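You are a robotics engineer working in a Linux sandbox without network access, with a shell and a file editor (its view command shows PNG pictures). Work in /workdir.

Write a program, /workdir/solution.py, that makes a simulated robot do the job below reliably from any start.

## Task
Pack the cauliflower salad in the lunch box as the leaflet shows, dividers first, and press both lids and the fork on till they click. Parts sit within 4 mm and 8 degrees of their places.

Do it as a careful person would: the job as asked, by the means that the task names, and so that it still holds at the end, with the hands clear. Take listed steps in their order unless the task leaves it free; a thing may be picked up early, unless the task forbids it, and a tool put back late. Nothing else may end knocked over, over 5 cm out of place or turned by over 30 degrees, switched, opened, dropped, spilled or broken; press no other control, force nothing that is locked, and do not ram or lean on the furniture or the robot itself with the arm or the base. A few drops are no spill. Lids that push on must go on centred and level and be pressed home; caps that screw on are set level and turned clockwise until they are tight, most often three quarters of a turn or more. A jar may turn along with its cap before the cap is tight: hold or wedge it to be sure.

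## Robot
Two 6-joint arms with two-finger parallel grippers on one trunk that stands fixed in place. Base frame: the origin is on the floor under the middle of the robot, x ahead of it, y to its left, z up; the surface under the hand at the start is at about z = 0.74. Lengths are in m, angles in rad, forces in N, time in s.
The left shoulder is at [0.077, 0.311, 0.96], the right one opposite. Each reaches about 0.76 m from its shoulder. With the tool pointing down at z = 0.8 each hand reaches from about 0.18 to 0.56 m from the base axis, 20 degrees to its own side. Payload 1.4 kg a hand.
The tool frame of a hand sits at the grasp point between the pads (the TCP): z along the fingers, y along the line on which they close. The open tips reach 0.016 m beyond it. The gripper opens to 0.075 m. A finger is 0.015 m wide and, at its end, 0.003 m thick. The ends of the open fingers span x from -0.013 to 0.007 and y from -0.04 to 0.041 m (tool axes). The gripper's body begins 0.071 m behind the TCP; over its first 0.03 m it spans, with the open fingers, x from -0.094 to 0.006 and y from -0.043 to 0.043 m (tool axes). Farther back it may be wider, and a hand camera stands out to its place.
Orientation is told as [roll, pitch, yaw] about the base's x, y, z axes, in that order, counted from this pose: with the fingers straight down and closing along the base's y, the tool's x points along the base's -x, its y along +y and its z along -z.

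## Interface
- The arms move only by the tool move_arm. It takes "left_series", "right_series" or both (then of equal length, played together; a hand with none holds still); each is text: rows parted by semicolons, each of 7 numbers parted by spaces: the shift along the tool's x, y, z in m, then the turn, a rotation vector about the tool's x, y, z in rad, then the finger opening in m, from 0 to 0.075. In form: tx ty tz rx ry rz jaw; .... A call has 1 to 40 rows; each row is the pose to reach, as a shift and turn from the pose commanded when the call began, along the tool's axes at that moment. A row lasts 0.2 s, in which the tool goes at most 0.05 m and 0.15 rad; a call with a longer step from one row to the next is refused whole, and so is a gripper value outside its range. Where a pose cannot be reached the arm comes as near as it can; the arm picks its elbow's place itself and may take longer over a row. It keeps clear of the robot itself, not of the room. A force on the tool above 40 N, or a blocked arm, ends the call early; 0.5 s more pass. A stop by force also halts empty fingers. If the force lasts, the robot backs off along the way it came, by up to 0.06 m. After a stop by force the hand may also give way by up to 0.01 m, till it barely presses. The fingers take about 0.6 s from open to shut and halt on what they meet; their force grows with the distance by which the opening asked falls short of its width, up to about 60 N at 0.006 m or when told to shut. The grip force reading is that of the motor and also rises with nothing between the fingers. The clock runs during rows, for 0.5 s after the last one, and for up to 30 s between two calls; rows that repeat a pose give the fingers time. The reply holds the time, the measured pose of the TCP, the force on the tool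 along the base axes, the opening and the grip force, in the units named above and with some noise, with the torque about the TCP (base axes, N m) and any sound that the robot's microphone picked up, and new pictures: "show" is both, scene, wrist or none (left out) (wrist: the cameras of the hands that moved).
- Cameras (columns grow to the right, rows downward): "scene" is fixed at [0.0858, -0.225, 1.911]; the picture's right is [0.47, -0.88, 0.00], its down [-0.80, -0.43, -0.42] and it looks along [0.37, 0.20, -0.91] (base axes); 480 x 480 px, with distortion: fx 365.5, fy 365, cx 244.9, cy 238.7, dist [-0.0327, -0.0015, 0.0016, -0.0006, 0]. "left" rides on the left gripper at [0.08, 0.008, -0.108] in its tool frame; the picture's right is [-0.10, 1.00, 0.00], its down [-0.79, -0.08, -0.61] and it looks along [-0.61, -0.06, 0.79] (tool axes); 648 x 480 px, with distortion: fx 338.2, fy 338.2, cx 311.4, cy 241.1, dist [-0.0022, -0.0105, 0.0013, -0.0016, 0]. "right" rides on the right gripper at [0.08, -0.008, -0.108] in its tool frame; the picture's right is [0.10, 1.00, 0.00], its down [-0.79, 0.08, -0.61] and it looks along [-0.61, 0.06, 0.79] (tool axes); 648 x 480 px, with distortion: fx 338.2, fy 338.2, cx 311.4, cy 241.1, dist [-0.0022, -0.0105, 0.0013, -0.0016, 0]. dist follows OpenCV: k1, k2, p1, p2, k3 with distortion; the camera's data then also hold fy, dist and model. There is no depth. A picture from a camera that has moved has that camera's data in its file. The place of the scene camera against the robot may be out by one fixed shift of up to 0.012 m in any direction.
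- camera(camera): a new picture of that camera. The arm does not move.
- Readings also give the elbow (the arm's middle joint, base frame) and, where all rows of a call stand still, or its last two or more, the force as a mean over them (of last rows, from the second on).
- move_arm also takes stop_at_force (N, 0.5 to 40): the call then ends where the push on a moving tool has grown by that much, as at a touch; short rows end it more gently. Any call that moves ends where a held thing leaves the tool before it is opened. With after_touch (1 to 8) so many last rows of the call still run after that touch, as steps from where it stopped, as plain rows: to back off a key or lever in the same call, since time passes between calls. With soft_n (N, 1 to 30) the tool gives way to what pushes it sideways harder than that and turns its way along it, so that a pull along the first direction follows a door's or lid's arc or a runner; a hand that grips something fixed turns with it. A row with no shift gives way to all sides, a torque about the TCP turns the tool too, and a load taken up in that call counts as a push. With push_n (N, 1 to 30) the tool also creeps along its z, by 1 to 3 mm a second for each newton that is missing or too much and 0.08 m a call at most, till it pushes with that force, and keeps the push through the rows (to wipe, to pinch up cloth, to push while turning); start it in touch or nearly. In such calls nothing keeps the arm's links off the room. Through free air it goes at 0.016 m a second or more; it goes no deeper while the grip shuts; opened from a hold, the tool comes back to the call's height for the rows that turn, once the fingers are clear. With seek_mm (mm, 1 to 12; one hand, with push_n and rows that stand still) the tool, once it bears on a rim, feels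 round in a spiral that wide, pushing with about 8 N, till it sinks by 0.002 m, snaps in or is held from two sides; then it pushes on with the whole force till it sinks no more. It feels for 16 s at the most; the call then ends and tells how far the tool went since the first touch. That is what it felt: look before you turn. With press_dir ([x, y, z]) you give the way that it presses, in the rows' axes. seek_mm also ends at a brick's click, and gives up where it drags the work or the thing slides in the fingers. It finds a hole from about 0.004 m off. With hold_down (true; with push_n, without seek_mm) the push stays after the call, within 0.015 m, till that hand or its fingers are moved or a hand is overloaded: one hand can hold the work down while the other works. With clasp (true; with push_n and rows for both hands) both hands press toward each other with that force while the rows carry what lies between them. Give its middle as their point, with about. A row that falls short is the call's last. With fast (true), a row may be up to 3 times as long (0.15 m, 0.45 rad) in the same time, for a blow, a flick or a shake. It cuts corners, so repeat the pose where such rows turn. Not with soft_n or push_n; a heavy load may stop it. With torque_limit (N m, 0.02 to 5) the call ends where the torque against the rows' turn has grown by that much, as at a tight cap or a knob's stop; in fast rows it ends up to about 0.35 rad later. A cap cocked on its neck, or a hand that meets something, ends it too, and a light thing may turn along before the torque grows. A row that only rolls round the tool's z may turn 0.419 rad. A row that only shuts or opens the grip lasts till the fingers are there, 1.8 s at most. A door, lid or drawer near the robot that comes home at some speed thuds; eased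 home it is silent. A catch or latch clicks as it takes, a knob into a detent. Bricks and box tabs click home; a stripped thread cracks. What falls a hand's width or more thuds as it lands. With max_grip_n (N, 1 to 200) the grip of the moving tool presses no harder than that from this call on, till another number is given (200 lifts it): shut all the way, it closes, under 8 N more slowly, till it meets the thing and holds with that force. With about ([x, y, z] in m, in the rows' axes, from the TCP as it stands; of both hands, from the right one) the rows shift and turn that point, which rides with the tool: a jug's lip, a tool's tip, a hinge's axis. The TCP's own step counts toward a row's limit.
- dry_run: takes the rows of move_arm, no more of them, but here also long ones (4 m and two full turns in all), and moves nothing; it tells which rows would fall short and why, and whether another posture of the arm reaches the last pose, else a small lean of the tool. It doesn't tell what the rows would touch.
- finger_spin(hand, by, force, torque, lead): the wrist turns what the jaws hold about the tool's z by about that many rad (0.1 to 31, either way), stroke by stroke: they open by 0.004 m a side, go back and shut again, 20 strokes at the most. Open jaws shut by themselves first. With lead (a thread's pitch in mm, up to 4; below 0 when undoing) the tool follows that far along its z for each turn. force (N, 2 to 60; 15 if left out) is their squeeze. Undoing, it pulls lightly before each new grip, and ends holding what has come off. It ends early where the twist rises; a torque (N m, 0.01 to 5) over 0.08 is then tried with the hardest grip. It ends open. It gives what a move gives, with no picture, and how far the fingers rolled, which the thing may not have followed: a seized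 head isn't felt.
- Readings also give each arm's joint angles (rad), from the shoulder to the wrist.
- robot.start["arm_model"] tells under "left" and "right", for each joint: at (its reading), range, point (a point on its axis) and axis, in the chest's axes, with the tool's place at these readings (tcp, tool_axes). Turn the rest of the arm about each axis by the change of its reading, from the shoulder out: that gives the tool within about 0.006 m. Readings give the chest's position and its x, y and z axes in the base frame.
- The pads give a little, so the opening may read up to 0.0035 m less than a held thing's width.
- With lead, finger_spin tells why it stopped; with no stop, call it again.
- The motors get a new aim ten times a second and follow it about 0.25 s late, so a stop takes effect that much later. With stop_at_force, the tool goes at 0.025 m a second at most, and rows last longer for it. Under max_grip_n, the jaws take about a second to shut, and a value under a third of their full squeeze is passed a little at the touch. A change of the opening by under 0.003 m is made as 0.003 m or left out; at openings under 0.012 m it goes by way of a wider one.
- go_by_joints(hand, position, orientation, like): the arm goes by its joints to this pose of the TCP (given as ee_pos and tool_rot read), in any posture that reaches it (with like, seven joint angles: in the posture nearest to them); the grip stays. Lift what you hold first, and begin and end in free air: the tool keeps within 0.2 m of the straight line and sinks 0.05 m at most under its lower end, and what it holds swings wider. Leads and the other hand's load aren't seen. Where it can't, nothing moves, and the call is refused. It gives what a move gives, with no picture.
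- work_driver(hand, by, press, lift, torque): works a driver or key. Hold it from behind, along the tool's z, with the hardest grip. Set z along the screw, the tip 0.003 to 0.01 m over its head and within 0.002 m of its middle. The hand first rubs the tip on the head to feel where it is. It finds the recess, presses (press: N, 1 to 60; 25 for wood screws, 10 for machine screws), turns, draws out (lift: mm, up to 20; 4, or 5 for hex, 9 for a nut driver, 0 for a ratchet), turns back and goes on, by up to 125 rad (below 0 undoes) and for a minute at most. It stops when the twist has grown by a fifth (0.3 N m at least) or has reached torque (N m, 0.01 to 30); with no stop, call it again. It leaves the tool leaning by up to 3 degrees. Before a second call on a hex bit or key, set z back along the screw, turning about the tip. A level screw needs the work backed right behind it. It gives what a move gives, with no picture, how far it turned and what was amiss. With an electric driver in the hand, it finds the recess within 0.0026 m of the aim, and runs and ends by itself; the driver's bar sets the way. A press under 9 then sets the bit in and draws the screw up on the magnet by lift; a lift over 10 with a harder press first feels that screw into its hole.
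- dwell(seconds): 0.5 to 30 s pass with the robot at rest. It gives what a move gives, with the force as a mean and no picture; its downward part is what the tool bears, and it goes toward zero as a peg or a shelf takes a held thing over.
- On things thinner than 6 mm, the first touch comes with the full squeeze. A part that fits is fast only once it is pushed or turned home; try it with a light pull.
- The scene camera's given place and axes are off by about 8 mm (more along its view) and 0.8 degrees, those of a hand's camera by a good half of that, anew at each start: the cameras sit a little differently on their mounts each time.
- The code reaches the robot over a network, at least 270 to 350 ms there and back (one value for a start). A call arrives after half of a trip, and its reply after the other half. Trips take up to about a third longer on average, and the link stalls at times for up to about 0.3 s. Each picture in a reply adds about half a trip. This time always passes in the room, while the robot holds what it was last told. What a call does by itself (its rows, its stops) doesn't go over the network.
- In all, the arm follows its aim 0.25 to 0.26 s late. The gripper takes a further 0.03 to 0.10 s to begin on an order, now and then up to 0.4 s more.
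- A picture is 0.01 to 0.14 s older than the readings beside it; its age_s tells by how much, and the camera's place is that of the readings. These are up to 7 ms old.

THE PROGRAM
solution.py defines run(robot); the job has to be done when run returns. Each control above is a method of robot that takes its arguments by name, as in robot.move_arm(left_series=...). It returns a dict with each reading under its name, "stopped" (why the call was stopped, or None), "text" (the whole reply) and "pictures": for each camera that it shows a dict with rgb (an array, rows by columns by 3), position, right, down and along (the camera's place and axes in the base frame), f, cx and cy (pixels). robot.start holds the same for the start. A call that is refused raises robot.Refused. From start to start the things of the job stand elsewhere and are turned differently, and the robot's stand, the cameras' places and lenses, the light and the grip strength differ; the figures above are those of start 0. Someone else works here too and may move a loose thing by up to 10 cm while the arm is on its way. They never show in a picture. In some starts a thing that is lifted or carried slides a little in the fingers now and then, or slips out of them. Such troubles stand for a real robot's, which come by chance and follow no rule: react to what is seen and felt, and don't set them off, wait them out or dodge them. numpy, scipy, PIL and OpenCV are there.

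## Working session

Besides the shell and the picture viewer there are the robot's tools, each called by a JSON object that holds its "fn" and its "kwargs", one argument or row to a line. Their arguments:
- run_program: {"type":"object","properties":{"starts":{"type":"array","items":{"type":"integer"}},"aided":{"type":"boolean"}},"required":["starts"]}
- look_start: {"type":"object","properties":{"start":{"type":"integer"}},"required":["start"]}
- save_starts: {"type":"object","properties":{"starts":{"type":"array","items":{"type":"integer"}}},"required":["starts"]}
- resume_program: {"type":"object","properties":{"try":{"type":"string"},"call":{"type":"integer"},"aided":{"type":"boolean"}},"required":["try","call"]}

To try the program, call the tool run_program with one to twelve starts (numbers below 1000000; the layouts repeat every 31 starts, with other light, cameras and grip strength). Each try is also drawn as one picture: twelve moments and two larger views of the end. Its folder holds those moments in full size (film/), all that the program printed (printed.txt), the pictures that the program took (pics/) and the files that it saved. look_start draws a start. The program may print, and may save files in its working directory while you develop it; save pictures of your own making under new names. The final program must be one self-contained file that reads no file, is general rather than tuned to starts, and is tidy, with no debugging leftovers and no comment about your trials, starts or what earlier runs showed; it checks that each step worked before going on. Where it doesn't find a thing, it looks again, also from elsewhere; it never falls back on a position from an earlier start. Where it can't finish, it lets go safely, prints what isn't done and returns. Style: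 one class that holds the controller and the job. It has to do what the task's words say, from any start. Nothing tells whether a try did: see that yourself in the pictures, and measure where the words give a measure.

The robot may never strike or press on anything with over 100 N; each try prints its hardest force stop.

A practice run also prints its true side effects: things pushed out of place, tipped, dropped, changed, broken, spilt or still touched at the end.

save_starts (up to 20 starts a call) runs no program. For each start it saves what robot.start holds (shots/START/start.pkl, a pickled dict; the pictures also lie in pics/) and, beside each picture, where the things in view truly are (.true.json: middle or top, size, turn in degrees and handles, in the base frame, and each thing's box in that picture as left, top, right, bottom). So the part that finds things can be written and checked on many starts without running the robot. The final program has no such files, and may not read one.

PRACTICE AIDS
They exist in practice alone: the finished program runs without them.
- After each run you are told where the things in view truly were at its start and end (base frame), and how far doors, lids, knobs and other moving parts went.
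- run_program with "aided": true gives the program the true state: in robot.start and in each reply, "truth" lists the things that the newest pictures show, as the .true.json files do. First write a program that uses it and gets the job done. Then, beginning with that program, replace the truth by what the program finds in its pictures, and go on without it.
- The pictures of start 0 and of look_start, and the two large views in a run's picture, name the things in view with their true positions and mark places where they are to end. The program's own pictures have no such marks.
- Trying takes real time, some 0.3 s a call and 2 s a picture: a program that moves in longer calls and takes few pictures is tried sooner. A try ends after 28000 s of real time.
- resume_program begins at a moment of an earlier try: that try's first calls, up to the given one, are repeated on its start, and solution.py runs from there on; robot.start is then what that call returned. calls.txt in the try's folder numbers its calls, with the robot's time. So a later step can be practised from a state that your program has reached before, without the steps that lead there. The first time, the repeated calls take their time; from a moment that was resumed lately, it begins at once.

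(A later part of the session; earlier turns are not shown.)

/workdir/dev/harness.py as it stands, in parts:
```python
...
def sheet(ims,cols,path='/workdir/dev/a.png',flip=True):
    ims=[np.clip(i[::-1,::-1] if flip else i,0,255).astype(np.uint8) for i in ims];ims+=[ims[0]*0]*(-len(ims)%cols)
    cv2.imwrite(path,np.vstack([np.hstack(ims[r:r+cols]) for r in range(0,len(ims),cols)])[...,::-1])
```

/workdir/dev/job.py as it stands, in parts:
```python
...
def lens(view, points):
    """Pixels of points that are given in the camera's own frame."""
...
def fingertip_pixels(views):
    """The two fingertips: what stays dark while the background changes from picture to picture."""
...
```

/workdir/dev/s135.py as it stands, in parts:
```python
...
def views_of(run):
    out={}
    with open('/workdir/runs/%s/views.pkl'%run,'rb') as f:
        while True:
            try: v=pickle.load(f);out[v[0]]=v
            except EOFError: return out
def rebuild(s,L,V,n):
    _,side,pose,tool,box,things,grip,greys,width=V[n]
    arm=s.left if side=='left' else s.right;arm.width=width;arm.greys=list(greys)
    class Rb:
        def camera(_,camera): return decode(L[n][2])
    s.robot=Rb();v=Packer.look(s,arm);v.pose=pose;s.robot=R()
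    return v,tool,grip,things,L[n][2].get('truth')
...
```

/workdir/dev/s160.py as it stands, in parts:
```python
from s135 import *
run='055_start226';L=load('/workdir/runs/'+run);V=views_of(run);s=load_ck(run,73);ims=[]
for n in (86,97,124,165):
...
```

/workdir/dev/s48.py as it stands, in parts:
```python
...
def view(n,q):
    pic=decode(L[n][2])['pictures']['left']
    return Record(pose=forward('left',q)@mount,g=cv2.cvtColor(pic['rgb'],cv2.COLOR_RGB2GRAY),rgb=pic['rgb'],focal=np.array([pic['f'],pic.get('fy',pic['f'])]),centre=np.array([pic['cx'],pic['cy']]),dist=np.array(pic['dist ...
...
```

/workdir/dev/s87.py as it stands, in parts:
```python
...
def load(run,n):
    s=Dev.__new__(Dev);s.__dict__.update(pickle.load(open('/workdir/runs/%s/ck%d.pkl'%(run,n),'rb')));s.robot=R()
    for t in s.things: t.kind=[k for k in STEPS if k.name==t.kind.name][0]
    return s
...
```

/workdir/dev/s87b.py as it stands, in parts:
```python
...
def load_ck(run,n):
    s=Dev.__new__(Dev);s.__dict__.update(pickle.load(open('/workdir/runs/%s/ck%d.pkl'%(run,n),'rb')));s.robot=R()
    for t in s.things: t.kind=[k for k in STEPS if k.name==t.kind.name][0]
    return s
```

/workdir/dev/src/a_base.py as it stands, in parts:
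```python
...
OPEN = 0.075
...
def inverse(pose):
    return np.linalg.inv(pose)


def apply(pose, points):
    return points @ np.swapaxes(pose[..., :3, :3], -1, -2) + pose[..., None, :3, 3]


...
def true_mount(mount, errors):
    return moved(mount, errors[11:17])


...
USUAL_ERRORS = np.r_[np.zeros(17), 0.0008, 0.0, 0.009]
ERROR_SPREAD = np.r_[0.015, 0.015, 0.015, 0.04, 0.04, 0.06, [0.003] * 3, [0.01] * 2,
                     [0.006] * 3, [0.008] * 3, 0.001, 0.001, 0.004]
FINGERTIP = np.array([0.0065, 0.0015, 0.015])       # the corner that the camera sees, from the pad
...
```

View /workdir/dev/a.png

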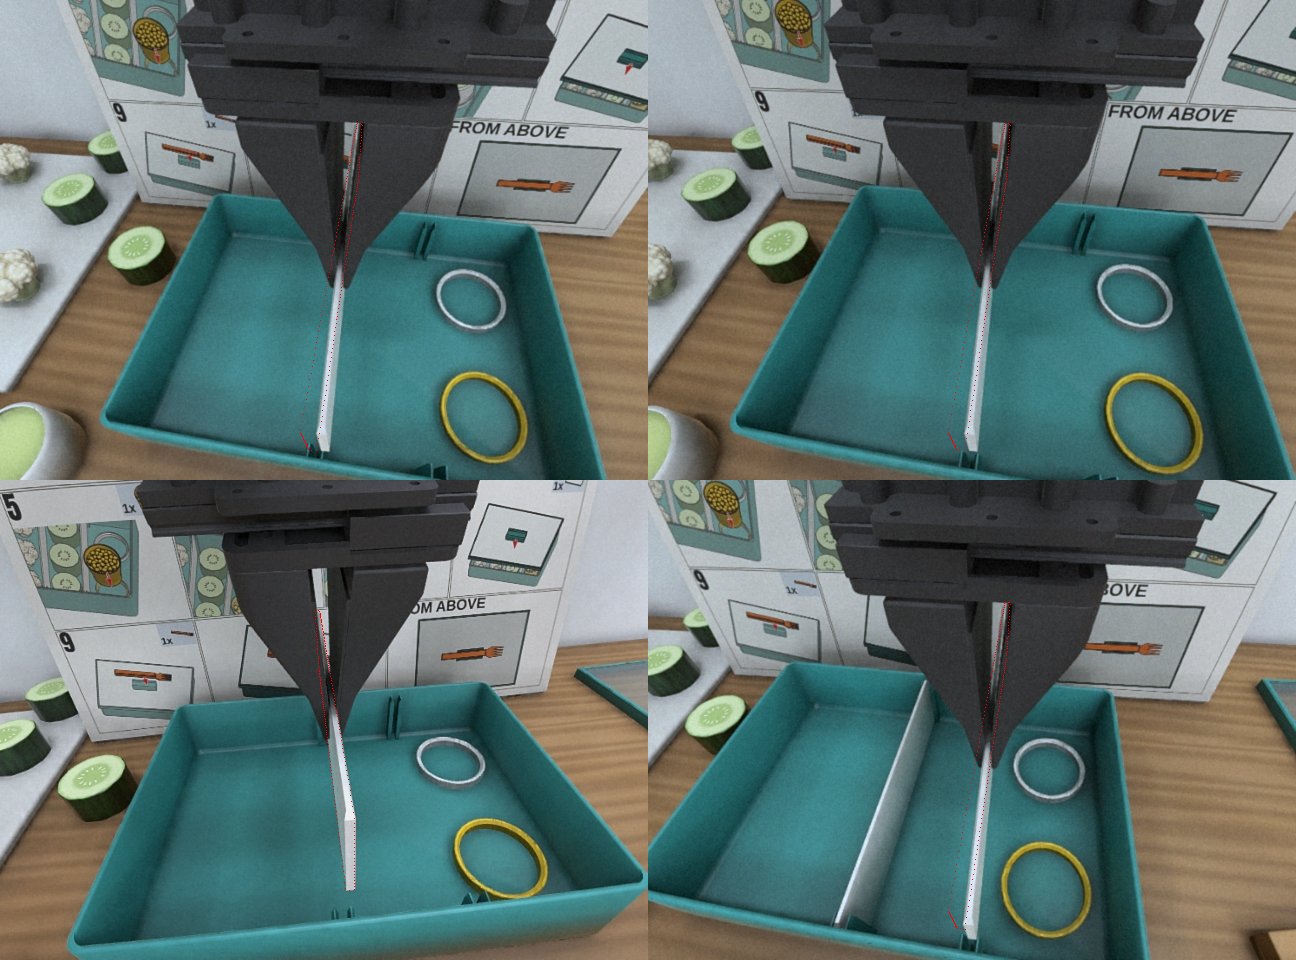

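```bash
cd /workdir/dev; cat src/d_ctrl.py
```

```text
class Packer:
    """Drives the two arms and does the job."""

    def __init__(self, robot):
        self.robot = robot
        self.arms = [self.new_arm(side, robot.start) for side in ("left", "right")]
        self.left, self.right = self.arms
        self.box = None
        self.board = None
        self.room = ROBOT_BODY
        self.things = []
        self.refuted = []
        self.shunned = []
        self.sightings = []
        self.clicked = False

    # ------------------------------------------------------------------------------ moving

    @staticmethod
    def new_arm(side, reply):
        q, picture = read_joints(side, reply), reply["pictures"][side]
        axes = Rotation.from_matrix(np.c_[picture["right"], picture["down"], picture["along"]]).as_matrix()
        return Record(side=side, q=q, aim=q.copy(), lag=FRICTION_LAG.copy(), jaw=OPEN, width=OPEN, force=np.zeros(3),
                      mount=inverse(forward(side, q)) @ frame(axes, picture["position"]),
                      errors=USUAL_ERRORS.copy(), tips=None, greys=[],
                      parked=False, held=None, grip=None, slipped=False)

    def other(self, arm):
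        return self.left if arm is self.right else self.right

    @staticmethod
    def tool(arm):
        return true_tool(arm.side, arm.errors, arm.q)

    @staticmethod
    def joints(arm, tools):
        """The joint readings at which the tool truly has these poses."""
        q = backward(arm.side, inverse(stand_error(arm.side, arm.errors)) @ tools)
        return q - joint_errors(arm.errors, q - arm.errors[:6])

    def reach(self, arm, tools):
        """How far each pose keeps the joints from their limits; negative where it is out of reach."""
        q = self.joints(arm, tools)
        room = np.minimum(q + FRICTION_LAG[0] - JOINT_LOW, JOINT_HIGH - q - FRICTION_LAG[1])
        return np.nan_to_num(room.min(-1), nan=-1.0) - 0.02

    def play(self, arm, aims, jaws, **options):
        """Sends commanded joint angles as rows and takes in the reply. Tells why it stopped, if it did."""
        rows, last = [], arm.aim
        for aim, jaw in zip(aims, np.broadcast_to(jaws, len(aims))):
            step = offset(forward(arm.side, aim), forward(arm.side, last))
            count = int(max(length(step[:3]) / 0.045, length(step[3:]) / 0.135)) + 1
            rows += [(last + (aim - last) * k / count, jaw) for k in range(1, count + 1)]
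            last = aim
        for first in range(0, len(rows), 40):
            batch = rows[first:first + 40]
            steps = inverse(forward(arm.side, arm.aim)) @ forward(arm.side, np.array([aim for aim, _ in batch]))
            numbers = np.c_[offset(steps, np.eye(4)), [jaw for _, jaw in batch]]
            series = "; ".join(" ".join(f"{n:.6f}" for n in row) for row in numbers)
            reply = self.robot.move_arm(**{arm.side + "_series": series}, **options)
            arm.aim, arm.jaw = batch[-1]
            self.take_in(arm, reply)
            if reply["stopped"]:        # a stop also makes the idle arm's measured pose its commanded one
                self.other(arm).aim = read_joints(self.other(arm).side, reply)
            if reply["stopped"] or "out of reach" in reply["text"]:
                self.hold_still(arm)
                return reply["stopped"] or "out of reach"
        return None

    def hold_still(self, arm):
        """After a call that fell short, makes the arm's present pose, or one a little higher, the commanded one."""
        for back in (0, 0.02, 0.06):
            arm.aim = np.clip(arm.motor - (0, back, 0, 0, 0, 0), JOINT_LOW + 0.01 + back, JOINT_HIGH - 0.01 - back)
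            pose = forward(arm.side, arm.aim)
            heading, lean, roll = angles_of(pose).tolist()
            try:
                self.robot.go_by_joints(hand=arm.side, position=pose[:3, 3].tolist(),
                                        orientation=[roll, -lean, heading])
                break
            except self.robot.Refused:
                arm.aim = arm.motor
        self.take_in(arm, self.robot.dwell(seconds=0.5))

    def take_in(self, arm, reply):
        arm.motor = read_joints(arm.side, reply)
        arm.q = np.clip(arm.q, arm.motor - BACKLASH, arm.motor + BACKLASH)
        arm.width = reply[arm.side + "_gripper_width"]
        arm.force = np.array(reply.get(arm.side + "_mean force", reply[arm.side + "_ft_force"]))
        sounds = [row for row in reply["text"].split("\n") if row.startswith("heard")]
        self.clicked |= any("click" in sound or "snap" in sound for sound in sounds)
        if arm.held:
            pose = arm.held.pose = self.tool(arm) @ inverse(arm.grip)
            if arm.width < 0.4 * arm.held.kind.width:
                landing = min(pose[2, 3], TABLE + BOX_SIZE[2] * self.in_box(pose[:3, 3]))
                arm.held.pose = level(*pose[:2, 3], landing, yaw_of(pose))
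                arm.held.sure, arm.held, arm.slipped = False, None, True

    def follow(self, arm, goals, **options):
        """Moves through joint angles, leading each joint by the lag that its friction causes."""
        aims, anchor, way, run = [], arm.q, np.zeros(6), np.zeros(6)
        lead = np.clip(arm.aim - arm.q, *(0.8 * arm.lag))
        for goal in goals:
            step = np.where(np.abs(goal - anchor) > 0.0006, goal - anchor, 0)
            run = np.where(step * way < 0, 0, run) + step
            way = np.where(step == 0, way, np.sign(step))
            wanted = np.where(way == 0, lead, np.where(way > 0, arm.lag[1], arm.lag[0]))
            if not aims and np.abs(wanted - lead).max() > 0.01:
                aims.append(anchor + 0.1 * lead + 0.9 * wanted)
            lead, anchor = wanted, anchor + step
            aims.append(anchor + lead)
        stopped = self.play(arm, aims + aims[-1:] * 2, arm.jaw, **options)
        if not stopped:
            arm.q = np.where(np.abs(run) > 0.015, arm.motor - way * BACKLASH, arm.q)
        return stopped

    def drive(self, arm, path, **options):
        return self.follow(arm, self.joints(arm, path), **options)

    def fine_step(self, arm, goal, lever):
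        """The best change of the joints toward a pose. A joint sticks and slips in a very small
        step, so each one either stays or makes a fair step, and the others make up for it."""
        full = np.nan_to_num(self.joints(arm, goal) - arm.q) * (self.reach(arm, goal) > -0.1)
        rows = jacobian(arm.side, arm.q + full / 2) * np.array([1, 1, 0.6, lever, lever, lever])[:, None]
        best, best_cost = np.zeros(6), length(rows @ full)
        for moving in grid(*[(0, 1)] * 6)[1:].astype(bool):
            step = np.zeros(6)
            step[moving] = np.linalg.lstsq(rows[:, moving], rows @ full, rcond=None)[0]
            scatter = np.where(np.abs(step) < 0.015, 0.003, 0.0015) * moving
            cost = np.hypot(length(rows @ (full - step)), np.linalg.norm(rows * scatter))
            if cost < best_cost and np.abs(step[moving]).min() > 0.004:
                best, best_cost = step, cost
        return best

    def creep(self, arm, goal, lever=0.07, free=True, **options):
        """A short, exact move at a steady pace; lever weighs turns against shifts. In free air it
        also learns the joints' lags. Tells whether anything was left to do; after a slip nothing is."""
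        step = self.fine_step(arm, goal, lever)
        if arm.slipped or not step.any():
            return False
        stopped = self.follow(arm, arm.q + paced(step), **options)
        if free and not stopped and not self.held_up(arm, goal):
            for joint in np.nonzero(step)[0]:
                way, gain = int(step[joint] > 0), 0.6 if abs(step[joint]) > 0.015 else 0.25
                arm.lag[way, joint] += gain * np.clip(arm.aim[joint] - arm.q[joint] - arm.lag[way, joint], -0.01, 0.01)
            arm.lag = FRICTION_LAG * np.clip(arm.lag / FRICTION_LAG, 0.4, 2.0)
        return True

    def swing(self, arm, rise):
        """Lifts or lowers the tool by the shoulder alone."""
        step = np.eye(6)[1] * rise / jacobian(arm.side, arm.q)[2, 1]
        self.follow(arm, arm.q + paced(step))

    def held_up(self, arm, goal):
        """Whether the tool has stayed higher above a pose than the joints' friction can explain."""
        return self.tool(arm)[2, 3] > goal[2, 3] + 0.009

    def settle(self, arm, goal, lever=0.07, free=True):
        """Creeps till the tool is as near to the pose as it gets. Tells whether it moved at all."""
        steps = 0
        while steps < 4 and self.creep(arm, goal, lever, free):
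            steps += 1
        return steps > 0

    def set_jaw(self, arm, jaw, **options):
        self.play(arm, [arm.aim] * 3, np.clip(jaw, 0, OPEN), **options)

    # ------------------------------------------------------------------------------ keeping clear

    def solids(self, skip, shape):
        return [block for thing in self.things if thing is not skip
                for block in carried(thing.pose, getattr(thing.kind, shape))]

    def obstacles(self, skip=None):
        box = [] if self.box is None else carried(self.box, BOX_WALLS + BOX_RIBS)
        return self.room + box + self.solids(skip, "bodies")

    def screens(self, skip=None):
        return self.room + carried(self.box, BOX_WALLS + BOX_RIBS + BOX_SOCKETS) + self.solids(skip, "screens")

    @staticmethod
    def clearance(arm, tools, points, blocks, most=0.05):
        """For each tool pose the least distance of the wrist and of these points of the hand from
        the table and the solids. What is far from the fingers is less surely placed."""
        motor = wrist_motor(arm.side, tools)
        world = np.concatenate([apply(tools, points), motor], -2)
        doubt = np.r_[0.004 * ramp(-points[:, 2], 0.03, 0.06), np.full(motor.shape[-2], 0.007)]
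        least = np.minimum(world[..., 2] - TABLE, nearest(world, blocks, most + 0.007))
        return np.minimum((least - doubt).min(-1), most)

    @staticmethod
    def bulk(arm):
        """Points on the hand and its load, in the tool frame."""
        points = hand_points(max(arm.width, 0.02))
        return np.vstack([points, apply(inverse(arm.grip), arm.held.kind.edges)]) if arm.held else points

    def stretch(self, arm, start, end):
        """Tool poses from start to end: on a line, or by the joints where that is out of reach
        and nothing can spill."""
        step, turn = (0.02, 0.07) if arm.held else (0.03, 0.09)
        path, (a, b) = line(start, end, step, turn), self.joints(arm, np.array([start, end]))
        may_tilt = not (arm.held and arm.held.kind.spills)
        if self.reach(arm, path).min() < -0.015 and np.isfinite(b - a).all() and may_tilt:
            share = eased(max(len(path) / 1.25, np.abs(b - a).max() / turn))
            return true_tool(arm.side, arm.errors, a + share * (b - a))
        return path

    def route(self, arm, goal, margin):
        """Tool poses to the goal that keep the hand and its load clear, by way of two corners if need be."""
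        start, points, blocks = self.tool(arm), self.bulk(arm), self.obstacles(arm.held)
        ends = np.array([start, goal])
        spare = self.clearance(arm, ends, points, blocks) - 0.002
        detours = [[]]
        for back, rise in sorted(grid([0, 0.04, 0.08, 0.13, 0.2], [0, 0.03, 0.07]), key=length)[1:]:
            top, front = max(start[2, 3], goal[2, 3]) + rise, max(start[0, 3], goal[0, 3]) - back
            corners = [frame(end[:3, :3], (min(end[0, 3], front), end[1, 3], top)) for end in (start, goal)]
            detours += [corners, corners[:1], corners[1:]]
        best, best_room = None, -np.inf
        for corners in detours:
            stops = [start] + corners + [goal]
            path = np.vstack([self.stretch(arm, a, b) for a, b in zip(stops, stops[1:])])
            jump = np.abs(np.diff(self.joints(arm, path), axis=0)).max(initial=0)
            if self.reach(arm, path).min() < -0.015 or jump > 0.35:
                continue
            room = self.clearance(arm, path, points, blocks, margin + 0.005)
            need = np.minimum(margin, (spare + 0.15 * length(path[:, None, :3, 3] - ends[:, :3, 3])).min(1))
            if (room >= need).all():
                return path
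            if (room >= np.minimum(need, need / 2)).all() and (room - need).min() > best_room:
                best, best_room = path, (room - need).min()
        return best

    def travel(self, arm, goal, margin=0.015):
        """Goes to a pose through free air, by way of the arm's own side if need be, and with the other
        arm out of the way. Tells whether it got there."""
        self.park(self.other(arm))
        path = self.route(arm, goal, margin)
        if path is None and not arm.parked:
            self.park(arm)
            path = self.route(arm, goal, margin)
        arm.parked = arm.slipped = False
        return path is not None and not self.drive(arm, path)

    def park(self, arm):
        """Takes the arm back to its side; a load stays level."""
        sign = 1 if arm is self.left else -1
        for _ in range(3):
            if not arm.parked:
                lean, roll = angles_of(self.tool(arm))[1:] if arm.held else (0.25, 0.0)
                path = self.route(arm, frame(attitude(sign * 0.5, lean, roll), (0.31, sign * 0.46, 0.98)), 0.03)
                if path is None:
                    self.rise(arm, 0.03)
                else:
                    arm.parked = not self.drive(arm, path)

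    @staticmethod
    def above(arm, tool, height, plumb=False):
        """Poses at these heights over a pose of the tool. Unless the way is to be plumb, empty fingers
        first slide in their own plane, past what is between them."""
        across = tool[:3, 1]
        slant = np.zeros(3) if arm.held or plumb else across * (1, 1, 0) * across[2] / (across[2] ** 2 - 1)
        return frame(pos=np.multiply.outer(height, UP) + np.multiply.outer(np.minimum(height, 0.025), slant)) @ tool

    def rise(self, arm, height=HOVER, plumb=False):
        """Lifts the tool: by the shoulder alone where the straight way is out of reach."""
        start = self.tool(arm)
        path = self.above(arm, start, line(start, raised(start, height), step=0.008)[:, 2, 3] - start[2, 3], plumb)
        path = path[np.logical_and.accumulate(self.reach(arm, path) > -0.02)]
        if len(path):
            self.drive(arm, path)
        if self.tool(arm)[2, 3] < start[2, 3] + height / 2 and len(path) * 0.008 < height / 2:
            self.swing(arm, start[2, 3] + height - self.tool(arm)[2, 3])

    # ------------------------------------------------------------------------------ looking

    def look(self, arm):
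        """A picture from the arm's camera, with its colours balanced on the gripper's grey."""
        picture = self.robot.camera(camera=arm.side)["pictures"][arm.side]
        view = Record(arm=arm, q=arm.q, pose=self.camera_pose(arm, arm.errors, arm.q), colours={},
                      image=picture["rgb"].astype(np.float32), centre=np.array([picture["cx"], picture["cy"]]),
                      focal=np.array([picture["f"], picture.get("fy", picture["f"])]),
                      dist=np.array(picture.get("dist", np.zeros(5))))
        gripper = gripper_mask(view, true_mount(arm.mount, arm.errors), arm.width)
        view.gripper = np.float32(cv2.dilate(gripper, disc(10 if arm.tips is None else 2)))
        if len(arm.greys) < 20:
            arm.greys.append(grey_of(view.image[cv2.erode(gripper, disc(20)) > 0]))
        gain = GRIPPER_GREY / np.mean(arm.greys, 0)
        view.ceiling = 255 * gain.min()
        view.image = np.float32(np.minimum(view.image * gain, view.ceiling))
        return view

    @staticmethod
    def camera_pose(arm, errors, q):
        return true_tool(arm.side, errors, q) @ true_mount(arm.mount, errors)

    def viewpoints(self, arm, target, ranges, margin, rolls=(0.0,), depression=0.33):
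        """Free tool poses from which the target shows in the part of the picture that the gripper leaves free."""
        bearing = np.arctan2(*(target - SHOULDER[arm.side])[1::-1])
        headings, leans = bearing + np.arange(-1.2, 1.21, 0.2), np.arange(-0.15, 0.8, 0.15)
        heading, lean, roll, far = grid(headings, leans, rolls, ranges).T
        mount = true_mount(arm.mount, arm.errors)
        aim = mount[:3, 3] + far[:, None] * (mount[:3, :3] @ unit(np.array([0, -depression, 1])))
        rot = attitude(heading, lean, roll)
        tools = frame(rot, target - np.einsum("nij,nj->ni", rot, aim))
        tools = tools[self.reach(arm, tools) > 0.03]
        return tools[self.clearance(arm, tools, hand_points(OPEN), self.obstacles(), margin + 0.01) > margin]

    def look_at(self, arm, target, far, lean, turn, margin=0.02):
        """Takes a picture of a place from about that far, with about that lean and turn of the hand."""
        tools = self.viewpoints(arm, target, far * np.array([1, 1.15, 1.35]), margin)
        heading = turn + 0.7 * np.arctan2(*(target - SHOULDER[arm.side])[1::-1])
        cost = [length((angles_of(tool)[:2] - (heading, lean)) * (0.5, 1))
                + 4 * abs(length((tool @ arm.mount)[:3, 3] - target) - far) for tool in tools]
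        for index in np.argsort(cost)[:6]:
            if self.travel(arm, tools[index], margin):
                return self.look(arm)
        return None

    # ------------------------------------------------------------------------------ calibration

    def find_box(self, view):
        """The box by this view alone. At first sight its rings have to show which way round it stands."""
        best = None
        for guess in box_guesses(view):
            for turn in (0, np.pi) if self.box is None else (np.pi * (self.box[0, 0] < 0),):
                found = self.fit_box(view, guess @ level(0, 0, 0, turn))
                rings = fit([view], found.pose, BOX_RINGS, [1e-4] * 6, (3,))
                if found.seen > 0.4 and found.share > (best.share if best else 0.75):
                    best = found if self.box is not None or rings.share > 0.7 and rings.visible > 12 else best
            if best and best.share > 0.87:
                break
        return best

    @staticmethod
    def fit_box(view, guess):
        spread = [0.02] * 3 + [0.07] * 3
        rough = fit([view], guess, [BOX_SHELL], spread, (60, 40, 25, 12, 6)).pose
        return fit([view], rough, [BOX_SHELL] + BOX_RINGS, spread, (5, 3, 3))

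    def add_sighting(self, view, found):
        """Keeps where a camera saw the box, weighted by the fit and by the play of the joints. One
        that disagrees with the others shows that the box was moved, or else is thrown away."""
        play = jacobian(view.arm.side, view.q, found.pose[:3, 3]) * 0.0014
        weight = np.linalg.cholesky(np.linalg.inv(2 * np.linalg.inv(found.information) + play @ play.T)).T
        stay = self.sightings[-1].stay if self.sightings else 0
        sighting = Record(view=view, box=inverse(view.pose) @ found.pose, weight=weight, stay=stay, guess=found.pose)
        before = [arm.errors for arm in self.arms], self.box
        self.sightings.append(sighting)
        for _ in self.sightings[-2:]:
            if self.solve_errors() < 6:
                return True
            (self.left.errors, self.right.errors), self.box = before
            sighting.stay += 1
        self.sightings.pop()
        return False

    def solve_errors(self):
        """Finds the arms' errors that agree with all sightings of the box, which may have been moved
        between stays, and with the fingertips' places in the pictures. Tells the last misfit."""
        size = len(USUAL_ERRORS)
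        firsts = {sighting.stay: sighting.guess for sighting in self.sightings}

        def misfits(x):
            out, stays = [], x[2 * size:].reshape(-1, 3)
            boxes = frame(about(2, stays[:, 2]), np.c_[stays[:, :2], np.full(len(stays), TABLE)])
            for arm, errors in zip(self.arms, x[:2 * size].reshape(2, -1)):
                own = [s for s in self.sightings if s.view.arm is arm]
                out.append((errors - USUAL_ERRORS) / ERROR_SPREAD)
                if own:
                    cameras = self.camera_pose(arm, errors, np.array([s.view.q for s in own]))
                    gaps = offset(cameras @ np.array([s.box for s in own]), boxes[[s.stay for s in own]])
                    for sighting, gap in zip(own, gaps):
                        sighting.misfit = sighting.weight @ gap
                        out.append(sighting.misfit)
                if arm.tips is not None:
                    tips = (FINGERTIP + (0, OPEN / 2, 0)) * np.array([[1, -1, 1], [1, 1, 1]])
                    pixels = lens(own[0].view, apply(inverse(true_mount(arm.mount, errors)), tips))
                    out.append((pixels - arm.tips).ravel() / 0.4)
            return np.concatenate(out)

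        start = np.r_[self.left.errors, self.right.errors, np.ravel([(*p[:2, 3], yaw_of(p)) for p in firsts.values()])]
        result = least_squares(misfits, start, loss="soft_l1", f_scale=3, x_scale=0.01, ftol=1e-4, max_nfev=25)
        self.left.errors, self.right.errors = result.x[:2 * size].reshape(2, -1)
        self.box = level(*result.x[-3:-1], TABLE, result.x[-1])
        for sighting in self.sightings:
            sighting.view.pose = self.camera_pose(sighting.view.arm, sighting.view.arm.errors, sighting.view.q)
        return np.abs(self.sightings[-1].misfit).max()

    def calibrate(self, arm, count=12):
        """Looks at the box from postures that differ as much as they can."""
        visited, views = [], []
        for _ in range(count + 6):
            margin = 0.06 if len(views) < 2 else 0.03
            tools = self.viewpoints(arm, self.box[:3, 3] + 0.025 * UP, (0.23, 0.27, 0.32), margin,
                                    (-0.45, -0.2, 0, 0.2, 0.45))
            q = self.joints(arm, tools)
            spread = length(q[:, None] - np.array(visited)).min(1) if views else -length(q - np.median(q, 0))
            if visited and not views:
                spread[length(q[:, None] - np.array(visited)).min(1) < 0.3] = -np.inf
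            visited.append(q[spread.argmax()])
            if not self.travel(arm, tools[spread.argmax()], margin):
                continue
            view = self.look(arm)
            found = self.fit_box(view, self.box)
            if found.share < 0.75 or found.seen < 0.4:
                found = self.find_box(view)
            if found and self.add_sighting(view, found):
                views.append(view)
            if len(views) == count:
                break
        arm.tips = fingertip_pixels(views)
        self.solve_errors()

    def locate_box(self):
        """First sight of the box, and a cautious guess at the leaflet behind it."""
        for y, lean in grid((-0.06, 0.06, -0.2), (0.3, 0.5, 0.12)):
            self.travel(self.right, frame(attitude(0.2, lean), (0.37, y, 1.0)))
            view = self.look(self.right)
            found = self.find_box(view)
            if found and self.add_sighting(view, found):
                (x, y), self.sightings = self.box[:2, 3], []
                self.room = ROBOT_BODY + [solid(frame(about(1, 0.15), (x + 0.15, y, TABLE)), (0.1, 2.0, 0.6)),
                                          solid(shift(x, y, TABLE), (1.0, 2.0, 0.05))]
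                return
        raise RuntimeError("the lunch box was not found")
```

```bash
cd /workdir/dev; cat > s161.py <<'E'
from s135 import *
import glob,re
# fingertip pixels and mount errors over runs
for run in sorted(glob.glob('/workdir/runs/05[2-5]_*')+glob.glob('/workdir/runs/049_*')):
    run=run.split('/')[-1]
    cks=sorted(int(re.findall(r'ck(\d+)',p)[0]) for p in glob.glob('/workdir/runs/%s/ck*.pkl'%run))
    if not cks: continue
    try: s=load_ck(run,cks[0])
    except Exception as e: print(run,e);continue
    for a in s.arms:
        own=[x for x in s.sightings if x.view.arm is a]
        tips = (FINGERTIP + (0, OPEN / 2, 0)) * np.array([[1, -1, 1], [1, 1, 1]])
        px=lens(own[0].view, apply(inverse(true_mount(a.mount, a.errors)), tips))
        print(run,a.side[0],len(own),a.tips.ravel().round(1),(px-a.tips).ravel().round(1),((a.errors-USUAL_ERRORS)/ERROR_SPREAD)[-6:].round(1),'mis%.1f'%max(np.abs(x.misfit).max() for x in own))
E
OMP_NUM_THREADS=1 python s161.py; grep -n "USUAL_ERRORS\|ERROR_SPREAD\|def true_mount\|FINGERTIP" -A2 src/a_base.py | head -60
```

```text
277:def true_mount(mount, errors):
278-    return moved(mount, errors[11:17])
279-
--
282:USUAL_ERRORS = np.r_[np.zeros(17), 0.0008, 0.0, 0.009]
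283:ERROR_SPREAD = np.r_[0.015, 0.015, 0.015, 0.04, 0.04, 0.06, [0.003] * 3, [0.01] * 2,
284-                     [0.006] * 3, [0.008] * 3, 0.001, 0.001, 0.004]
285:FINGERTIP = np.array([0.0065, 0.0015, 0.015])       # the corner that the camera sees, from the pad
286-
287-Traceback (most recent call last):
  File "/workdir/dev/s161.py", line 13, in <module>
    px=lens(own[0].view, apply(inverse(true_mount(a.mount, a.errors)), tips))
            ~~~^^^
IndexError: list index out of range
```

```bash
cd /workdir/dev; cat s87b.py; sed -n 250,300p src/a_base.py; grep -n "def prepare" -A32 src/g_job.py
```

```text
from devrun import *
class R: 
    n=0;truth=None
def load_ck(run,n):
    s=Dev.__new__(Dev);s.__dict__.update(pickle.load(open('/workdir/runs/%s/ck%d.pkl'%(run,n),'rb')));s.robot=R()
    for t in s.things: t.kind=[k for k in STEPS if k.name==t.kind.name][0]
    return s
    weight = np.repeat([10.0, 1.7], 3)
    rows = np.vstack([jacobian(side, q) * weight[:, None], np.eye(6)])
    return q + np.linalg.lstsq(rows, np.r_[offset(told, forward(side, q)) * weight, np.zeros(6)], rcond=None)[0]


def joint_errors(errors, q):
    """True less read joint angles: zero offsets, and sag under the weight of the links."""
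    fore = np.cos(q[..., 1] + q[..., 2] - 0.24)
    hand = np.cos(q[..., 1] + q[..., 2] + q[..., 3])
    load = np.zeros(np.shape(q))
    load[..., 3] = 1.35 * hand
    load[..., 2] = load[..., 3] + 5.1 * fore
    load[..., 1] = load[..., 2] + 8.2 * np.sin(q[..., 1])
    return errors[:6] + np.r_[0, errors[17:20], 0, 0] * load


def stand_error(side, errors):
    """The shift and tilt of the arm's foot, given that the TCP is read about right in a middle posture."""
    foot = shift(*SHOULDER[side])
    drift = forward(side, MIDDLE + joint_errors(errors, MIDDLE))[:3, 3] - forward(side, MIDDLE)[:3, 3]
    return moved(foot, np.r_[errors[6:9] - drift, errors[9:11], 0]) @ inverse(foot)


def true_tool(side, errors, q):
    return stand_error(side, errors) @ forward(side, q + joint_errors(errors, q))


def true_mount(mount, errors):
    return moved(mount, errors[11:17])


# Errors of an arm: 6 joint zeros, shift (3) and tilt (2) of its foot, camera mount (6), sag (3).
USUAL_ERRORS = np.r_[np.zeros(17), 0.0008, 0.0, 0.009]
ERROR_SPREAD = np.r_[0.015, 0.015, 0.015, 0.04, 0.04, 0.06, [0.003] * 3, [0.01] * 2,
                     [0.006] * 3, [0.008] * 3, 0.001, 0.001, 0.004]
FINGERTIP = np.array([0.0065, 0.0015, 0.015])       # the corner that the camera sees, from the pad


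def wrist_motor(side, tools):
    """Points on the motor that stands out from the wrist, away from the robot, for (stacked) tool poses."""
    wrist = apply(tools, -TCP_IN_WRIST[None] @ TOOL_IN_WRIST)
    across = unit(np.cross(UP, wrist - SHOULDER[side]))
    axis = unit(np.cross(tools[..., None, :3, 2], across))
    along, around = grid([0.055, 0.091], np.arange(8) * np.pi / 4).T[..., None]
    return wrist + along * axis + 0.031 * (np.cos(around) * across + np.sin(around) * np.cross(axis, across))


def finger(jaw, z):
    """The four corners of a finger's cross-section at each z of the tool frame, in mm."""
    back = np.interp(-z, [-16, 7, 27, 37, 49], [-5, -26, -43, -58, -90])
    thick = np.interp(-z, [-16, 10, 19, 31, 50], [3, 7.5, 11, 16, 25])
148:    def prepare(self):
149-        self.locate_box()
150-        for arm in (self.right, self.left):
151-            self.calibrate(arm)
152-        self.sightings = []
153-        self.survey()
154-
155-    def review(self):
156-        """Measures the loose food once more before the lid shuts it in, and repacks what has shifted."""
157-        for kind in (FLORET, CUCUMBER):
158-            for thing in self.of_kind(kind):
159-                thing.tries = max(thing.tries, 2)
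160-            self.pack(kind)
161-
162-    def work(self):
163-        try:
164-            self.prepare()
165-            for kind in STEPS:
166-                if kind is BOX_LID:
167-                    self.review()
168-                self.pack(kind)
169-        except (RuntimeError, ValueError, IndexError, cv2.error, self.robot.Refused) as trouble:
170-            print("Stopped:", trouble)
171-        for arm in self.arms:
172-            if arm.held:
173-                self.let_go(arm)
174-            self.park(arm)
175-        undone = [kind.name for kind in STEPS
176-                  if sum(thing.place is not None for thing in self.of_kind(kind)) < len(kind.places)]
177-        print("Not done: " + ", ".join(undone) if undone else "The lunch box is packed and shut, with the fork on it.")
```

```bash
cd /workdir/dev; cat > s161.py <<'E'
from s135 import *
import glob,re
for run in sorted(glob.glob('/workdir/runs/05[2-5]_*')+glob.glob('/workdir/runs/049_*')):
    run=run.split('/')[-1]
    cks=sorted(int(re.findall(r'ck(\d+)',p)[0]) for p in glob.glob('/workdir/runs/%s/ck*.pkl'%run))
    if not cks: continue
    try: s=load_ck(run,cks[0])
    except Exception as e: print(run,e);continue
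    import json
    for a in s.arms:
        j=json.load(open('/workdir/runs/%s/pics/000_%s.json'%(run,a.side)))
        v=Record(focal=np.array([j['f'],j.get('fy',j['f'])]),centre=np.array([j['cx'],j['cy']]),dist=np.array(j['dist']))
        tips = (FINGERTIP + (0, OPEN / 2, 0)) * np.array([[1, -1, 1], [1, 1, 1]])
        px=lens(v, apply(inverse(true_mount(a.mount, a.errors)), tips))
        print(run[:3],run[9:],a.side[0],a.tips.ravel().round(1),(px-a.tips).ravel().round(1),((a.errors-USUAL_ERRORS)/ERROR_SPREAD)[11:17].round(1))
E
OMP_NUM_THREADS=1 python s161.py | sed 's/  */ /g'
```

```text
049 155 l [211.5 203.6 404. 186.4] [0.2 0. 0. 0. ] [-0.6 0.4 0.6 0.5 -0.4 0.9]
049 155 r [223.3 204.3 401.5 219.9] [ 0.3 0.2 0.3 -0.4] [ 0.9 -0.1 -0.1 0.4 0.4 0.2]
049 158 l [224.3 211.3 403.5 195.4] [ 0.1 -0.2 -0.2 0.1] [ 0.6 -0.1 -0.5 -0.6 -0.4 0.2]
049 158 r [210.5 196.7 394.1 213.6] [ 0.1 0.2 0.1 -0.3] [ 0.3 0.3 0.2 -0.7 -0.7 -1.3]
049 160 l [222.7 214.3 412.8 198.2] [-0.2 -0.2 -0.1 0.1] [-0.1 -0.5 0.8 -0.5 0.4 -0.1]
049 160 r [213.8 193.1 406.8 208.9] [ 0.3 0. -0. -0.2] [-0.5 0.1 1. 0. -0.8 0.7]
049 162 l [212.7 206.2 400.4 189.3] [-0.2 -0.3 0.1 -0. ] [-0.3 0.3 0.3 -0.8 -0.4 0.3]
049 162 r [218.5 195.8 399.3 210.7] [-0. 0.1 0.2 -0. ] [ 0.5 0.1 -0.1 -0.3 -0.9 0.4]
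049 165 l [227.8 213.4 427.5 196.3] [ 0. -0.1 -0.2 0.1] [-0.7 -1.3 1.7 -0.7 -0.3 -0.2]
049 165 r [227.4 185.1 406.5 201.7] [ 0. 0.2 0.3 -0.3] [ 0.3 -0.4 -0.6 0.5 -1.8 -0.2]
049 167 l [210.6 206.8 398.9 190.3] [ 0.1 -0.4 -0.5 0.2] [-0.2 0.4 0.3 -0.2 -0.1 -0.1]
049 167 r [204.5 199.8 388.1 215.9] [ 0.2 0.3 0.1 -0.3] [ 0.5 0.7 0.3 -1.6 0.1 -0.9]
049 169 l [220.8 210.1 405.8 195.4] [-0.1 -0.1 -0. -0. ] [ 0.3 -0.1 0.2 0.3 -0.6 -0.3]
049 169 r [215.7 194.8 399.4 209.9] [0. 0. 0.1 0. ] [ 0.1 0.2 0.1 -0.4 -0.2 0.3]
049 171 l [227.3 208.6 404.7 193.8] [-0.1 -0.6 -0.8 0.5] [ 0.6 -0.4 -0.9 0.1 -0.8 -0.7]
049 171 r [223.3 191.8 406.1 207.4] [-0.1 -0.1 0. 0.2] [ 0.1 -0. -0.2 1.4 0.2 0.6]
052 156 l [224.2 215.2 412. 199.3] [-0.2 -0.2 -0. 0.1] [ 0.2 -0.1 0.7 1. -0.4 0.5]
052 156 r [208.4 197.7 394.6 213.2] [-0. -0.1 0. -0.1] [ 0.2 0.5 0.5 0.1 0.1 -0. ]
052 160 l [222.6 214.1 412.8 198.2] [ 0.1 -0. -0.2 0. ] [-0. -0.5 0.7 -0.5 0.2 -0.1]
052 160 r [213.8 193.1 406.8 208.9] [ 0.3 0. -0.3 0. ] [-0.4 0.1 1. 0. -0.8 0.5]
052 162 l [212.5 206.3 400.5 189.3] [-0.4 -0.2 0.2 -0. ] [-0.3 0.3 0.4 -0.7 -0.4 0.4]
052 162 r [218.5 195.6 399.4 210.7] [-0. 0.2 0.5 -0.2] [ 0.5 0. -0.1 -0.4 -1. 0.4]
052 171 l [227.3 208.6 404.7 193.8] [-0.3 -0.4 -0.3 0.3] [ 0.5 -0.4 -0.8 0. -0.6 -0.5]
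052 171 r [223.3 191.8 406.2 207.4] [-0.1 0. 0.1 0.1] [ 0.1 -0.1 -0.2 1.3 0.3 0.8]
052 47 l [219.8 213.3 402.5 198.1] [-0.1 -0.3 -0.5 0.2] [ 0.4 -0.1 -0.2 -0.4 0.8 -0.7]
052 47 r [217. 198.8 400. 213.7] [-0.2 0.1 0.4 -0. ] [ 0.5 0.2 0.4 -0.5 -1.2 0.3]
052 65 l [212.8 202.7 403.8 184.6] [ 0.1 -0.3 -0.4 0.4] [-0.5 0.4 0.4 0.7 -0.7 1.3]
052 65 r [220.1 185.9 419.8 204.6] [ 0.5 0.5 -0.1 -0.3] [-1.3 -0.5 1.4 0.1 -0.4 -0.4]
053 156 l [224.2 215.2 412. 199.3] [-0.1 -0.2 -0.1 0.2] [ 0.2 -0.1 0.6 1.1 -0.3 0.5]
053 156 r [208.5 197.7 394.6 213.2] [-0. -0. 0.3 -0.3] [ 0.2 0.5 0.5 0.1 -0. 0.2]
053 160 l [222.7 214.1 412.8 198.2] [ 0.2 0. -0.3 0.1] [-0. -0.5 0.7 -0.4 0.3 -0.1]
053 160 r [213.8 193.1 406.8 208.8] [ 0.3 -0. -0.4 0.1] [-0.4 0.1 1. 0.1 -0.8 0.6]
053 171 l [227.4 208.6 404.6 193.8] [-0.3 -0.4 -0.5 0.4] [ 0.5 -0.4 -0.9 0. -0.6 -0.6]
053 171 r [223.2 191.8 406.1 207.3] [0.1 0.1 0.1 0.1] [ 0.1 0. -0.2 1.6 0.3 1. ]
053 193 l [225.6 207.4 397.1 192.7] [-0.1 -0. -0. -0. ] [ 1.4 -0.2 -2.2 -0.7 -0.3 -0.3]
053 193 r [207.7 186.9 394.9 204.6] [ 0.1 0.5 0.5 -0.3] [-0.2 0.6 0.3 -0.3 -0.5 -0.8]
053 202 l [226.8 207.6 401.9 192.3] [-0.2 -0.6 -0.6 0.5] [ 0.7 -0.1 -1.2 0.1 -0.4 -0.4]
053 202 r [214.1 193.8 403.9 209.6] [ 0.1 0.4 0.4 -0. ] [-0.3 0.3 0.8 0.6 -0.3 1. ]
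053 65 l [212.8 202.6 403.7 184.6] [ 0.2 -0.2 -0.3 0.4] [-0.5 0.4 0.4 0.7 -0.6 1.3]
053 65 r [220.2 185.9 419.8 204.6] [ 0.4 0.4 -0. -0.3] [-1.3 -0.5 1.5 0.1 -0.4 -0.5]
054 160 l [222.6 214.3 412.8 198.2] [ 0.1 -0.1 -0.3 0.1] [-0. -0.5 0.7 -0.6 0.3 -0.1]
054 160 r [213.8 193.1 406.8 208.9] [ 0.2 0. -0.1 -0.1] [-0.5 0.1 1. -0.1 -0.6 0.6]
054 165 l [228.1 213.4 427.5 196.3] [ 0.1 -0.1 -0.3 0.1] [-0.7 -1.3 1.6 -0.7 -0.2 -0.1]
054 165 r [227.5 185.1 406.4 201.3] [ 0. 0.1 0.2 -0.2] [ 0.3 -0.3 -0.6 0.5 -1.6 -0.1]
054 167 l [210.6 206.8 398.7 190.3] [-0. -0.2 -0.1 0. ] [-0.2 0.4 0.3 -0.5 -0.1 0.1]
054 167 r [204.5 199.8 388. 215.8] [-0.2 -0.1 0.2 -0.1] [ 0.4 0.8 0.3 -1.2 0.1 -0.9]
054 171 l [227.3 208.7 404.6 193.9] [-0.2 -0.3 -0.2 0.2] [ 0.5 -0.4 -0.8 -0.1 -0.6 -0.3]
054 171 r [223.3 191.8 406.3 207.3] [-0. 0. 0.1 0.2] [ 0.1 -0. -0.2 1.5 0.3 0.9]
055 162 l [212.5 206.2 400.3 189.3] [-0.6 -0.3 0.2 0. ] [-0.4 0.3 0.3 -0.8 -0.4 0.2]
055 162 r [218.5 195.7 399.4 210.7] [ 0. 0.1 0.4 -0.2] [ 0.5 0. -0.1 -0.4 -1.1 0.3]
055 171 l [227.2 208.7 404.7 193.8] [-0.2 -0.4 -0.4 0.3] [ 0.5 -0.4 -0.8 -0. -0.7 -0.4]
055 171 r [223.3 191.9 406.4 207.4] [0.1 0.2 0.1 0.1] [ 0.1 -0. -0.1 1.4 0.1 1. ]
055 217 l [220.3 200.2 401.2 184.1] [-0. -0.1 0. 0. ] [-0.1 0.1 -0.7 -0.3 -0.8 0.4]
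055 217 r [222.5 191.4 400.5 207.8] [ 0.1 0. 0.1 -0.2] [ 0.4 0.2 -0.6 1. -1. 0.1]
055 219 l [215.1 213.8 401.3 200.2] [-0.1 -0.2 -0.2 -0. ] [ 0.2 0.2 0.5 1. -0.3 -1. ]
055 219 r [222.2 203.6 406.8 219.8] [ 0. 0.1 0.2 -0.2] [ 0.6 -0.3 0.5 0. 0.4 -0.4]
055 222 l [215.6 205.2 404.5 188.4] [-0.1 -0.2 -0.1 0.2] [-0.5 0.3 0.3 0.6 -0.1 0.6]
055 222 r [212. 184.3 393.5 200.1] [ 0.4 0.1 -0.3 -0.2] [-0.2 0.6 -0.6 -0.3 -0.8 -0. ]
055 226 l [227.8 228.1 404. 212.4] [-0. -0.1 0. 0.1] [ 1.4 -0.2 -0.2 -0.6 0.7 0.8]
055 226 r [222.8 175.8 399.1 199.3] [-2.2 0.4 2.7 -0. ] [-0.5 -0.7 -0.7 -0.3 -0.3 -5.6]
```

```bash
cd /workdir/dev; cat > s162.py <<'E'
from s135 import *
run='055_start226';L=load('/workdir/runs/'+run);V=views_of(run);s=load_ck(run,73)
ns=[n for n in V if n<54 and V[n][1]=='right'];print(ns)
views=[]
for n in ns[1:]:
    v=rebuild(s,L,V,n)[0];views.append(v)
light=np.max([v.image.max(2) for v in views],0)
soft=cv2.GaussianBlur(light,(0,0),1);th=np.median(soft[440:,250:400])+45;print(th,fingertip_pixels(views))
crop=lambda im:cv2.resize(np.float32(im[150:230,180:260]),None,fx=3,fy=3,interpolation=cv2.INTER_NEAREST)
g=lambda im:np.repeat(im[...,None],3,2)
ims=[crop(v.image*1.5) for v in views]+[crop(g(light)*1.5),crop(g((soft<th)*255.))]
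sheet(ims,5,flip=False)
E
OMP_NUM_THREADS=1 python s162.py
```

```text
[3, 5, 7, 9, 11, 13, 15, 17, 19, 21, 23, 25, 27]
107.35083 [[222.7612 175.8125]
 [399.1214 199.4375]]
```

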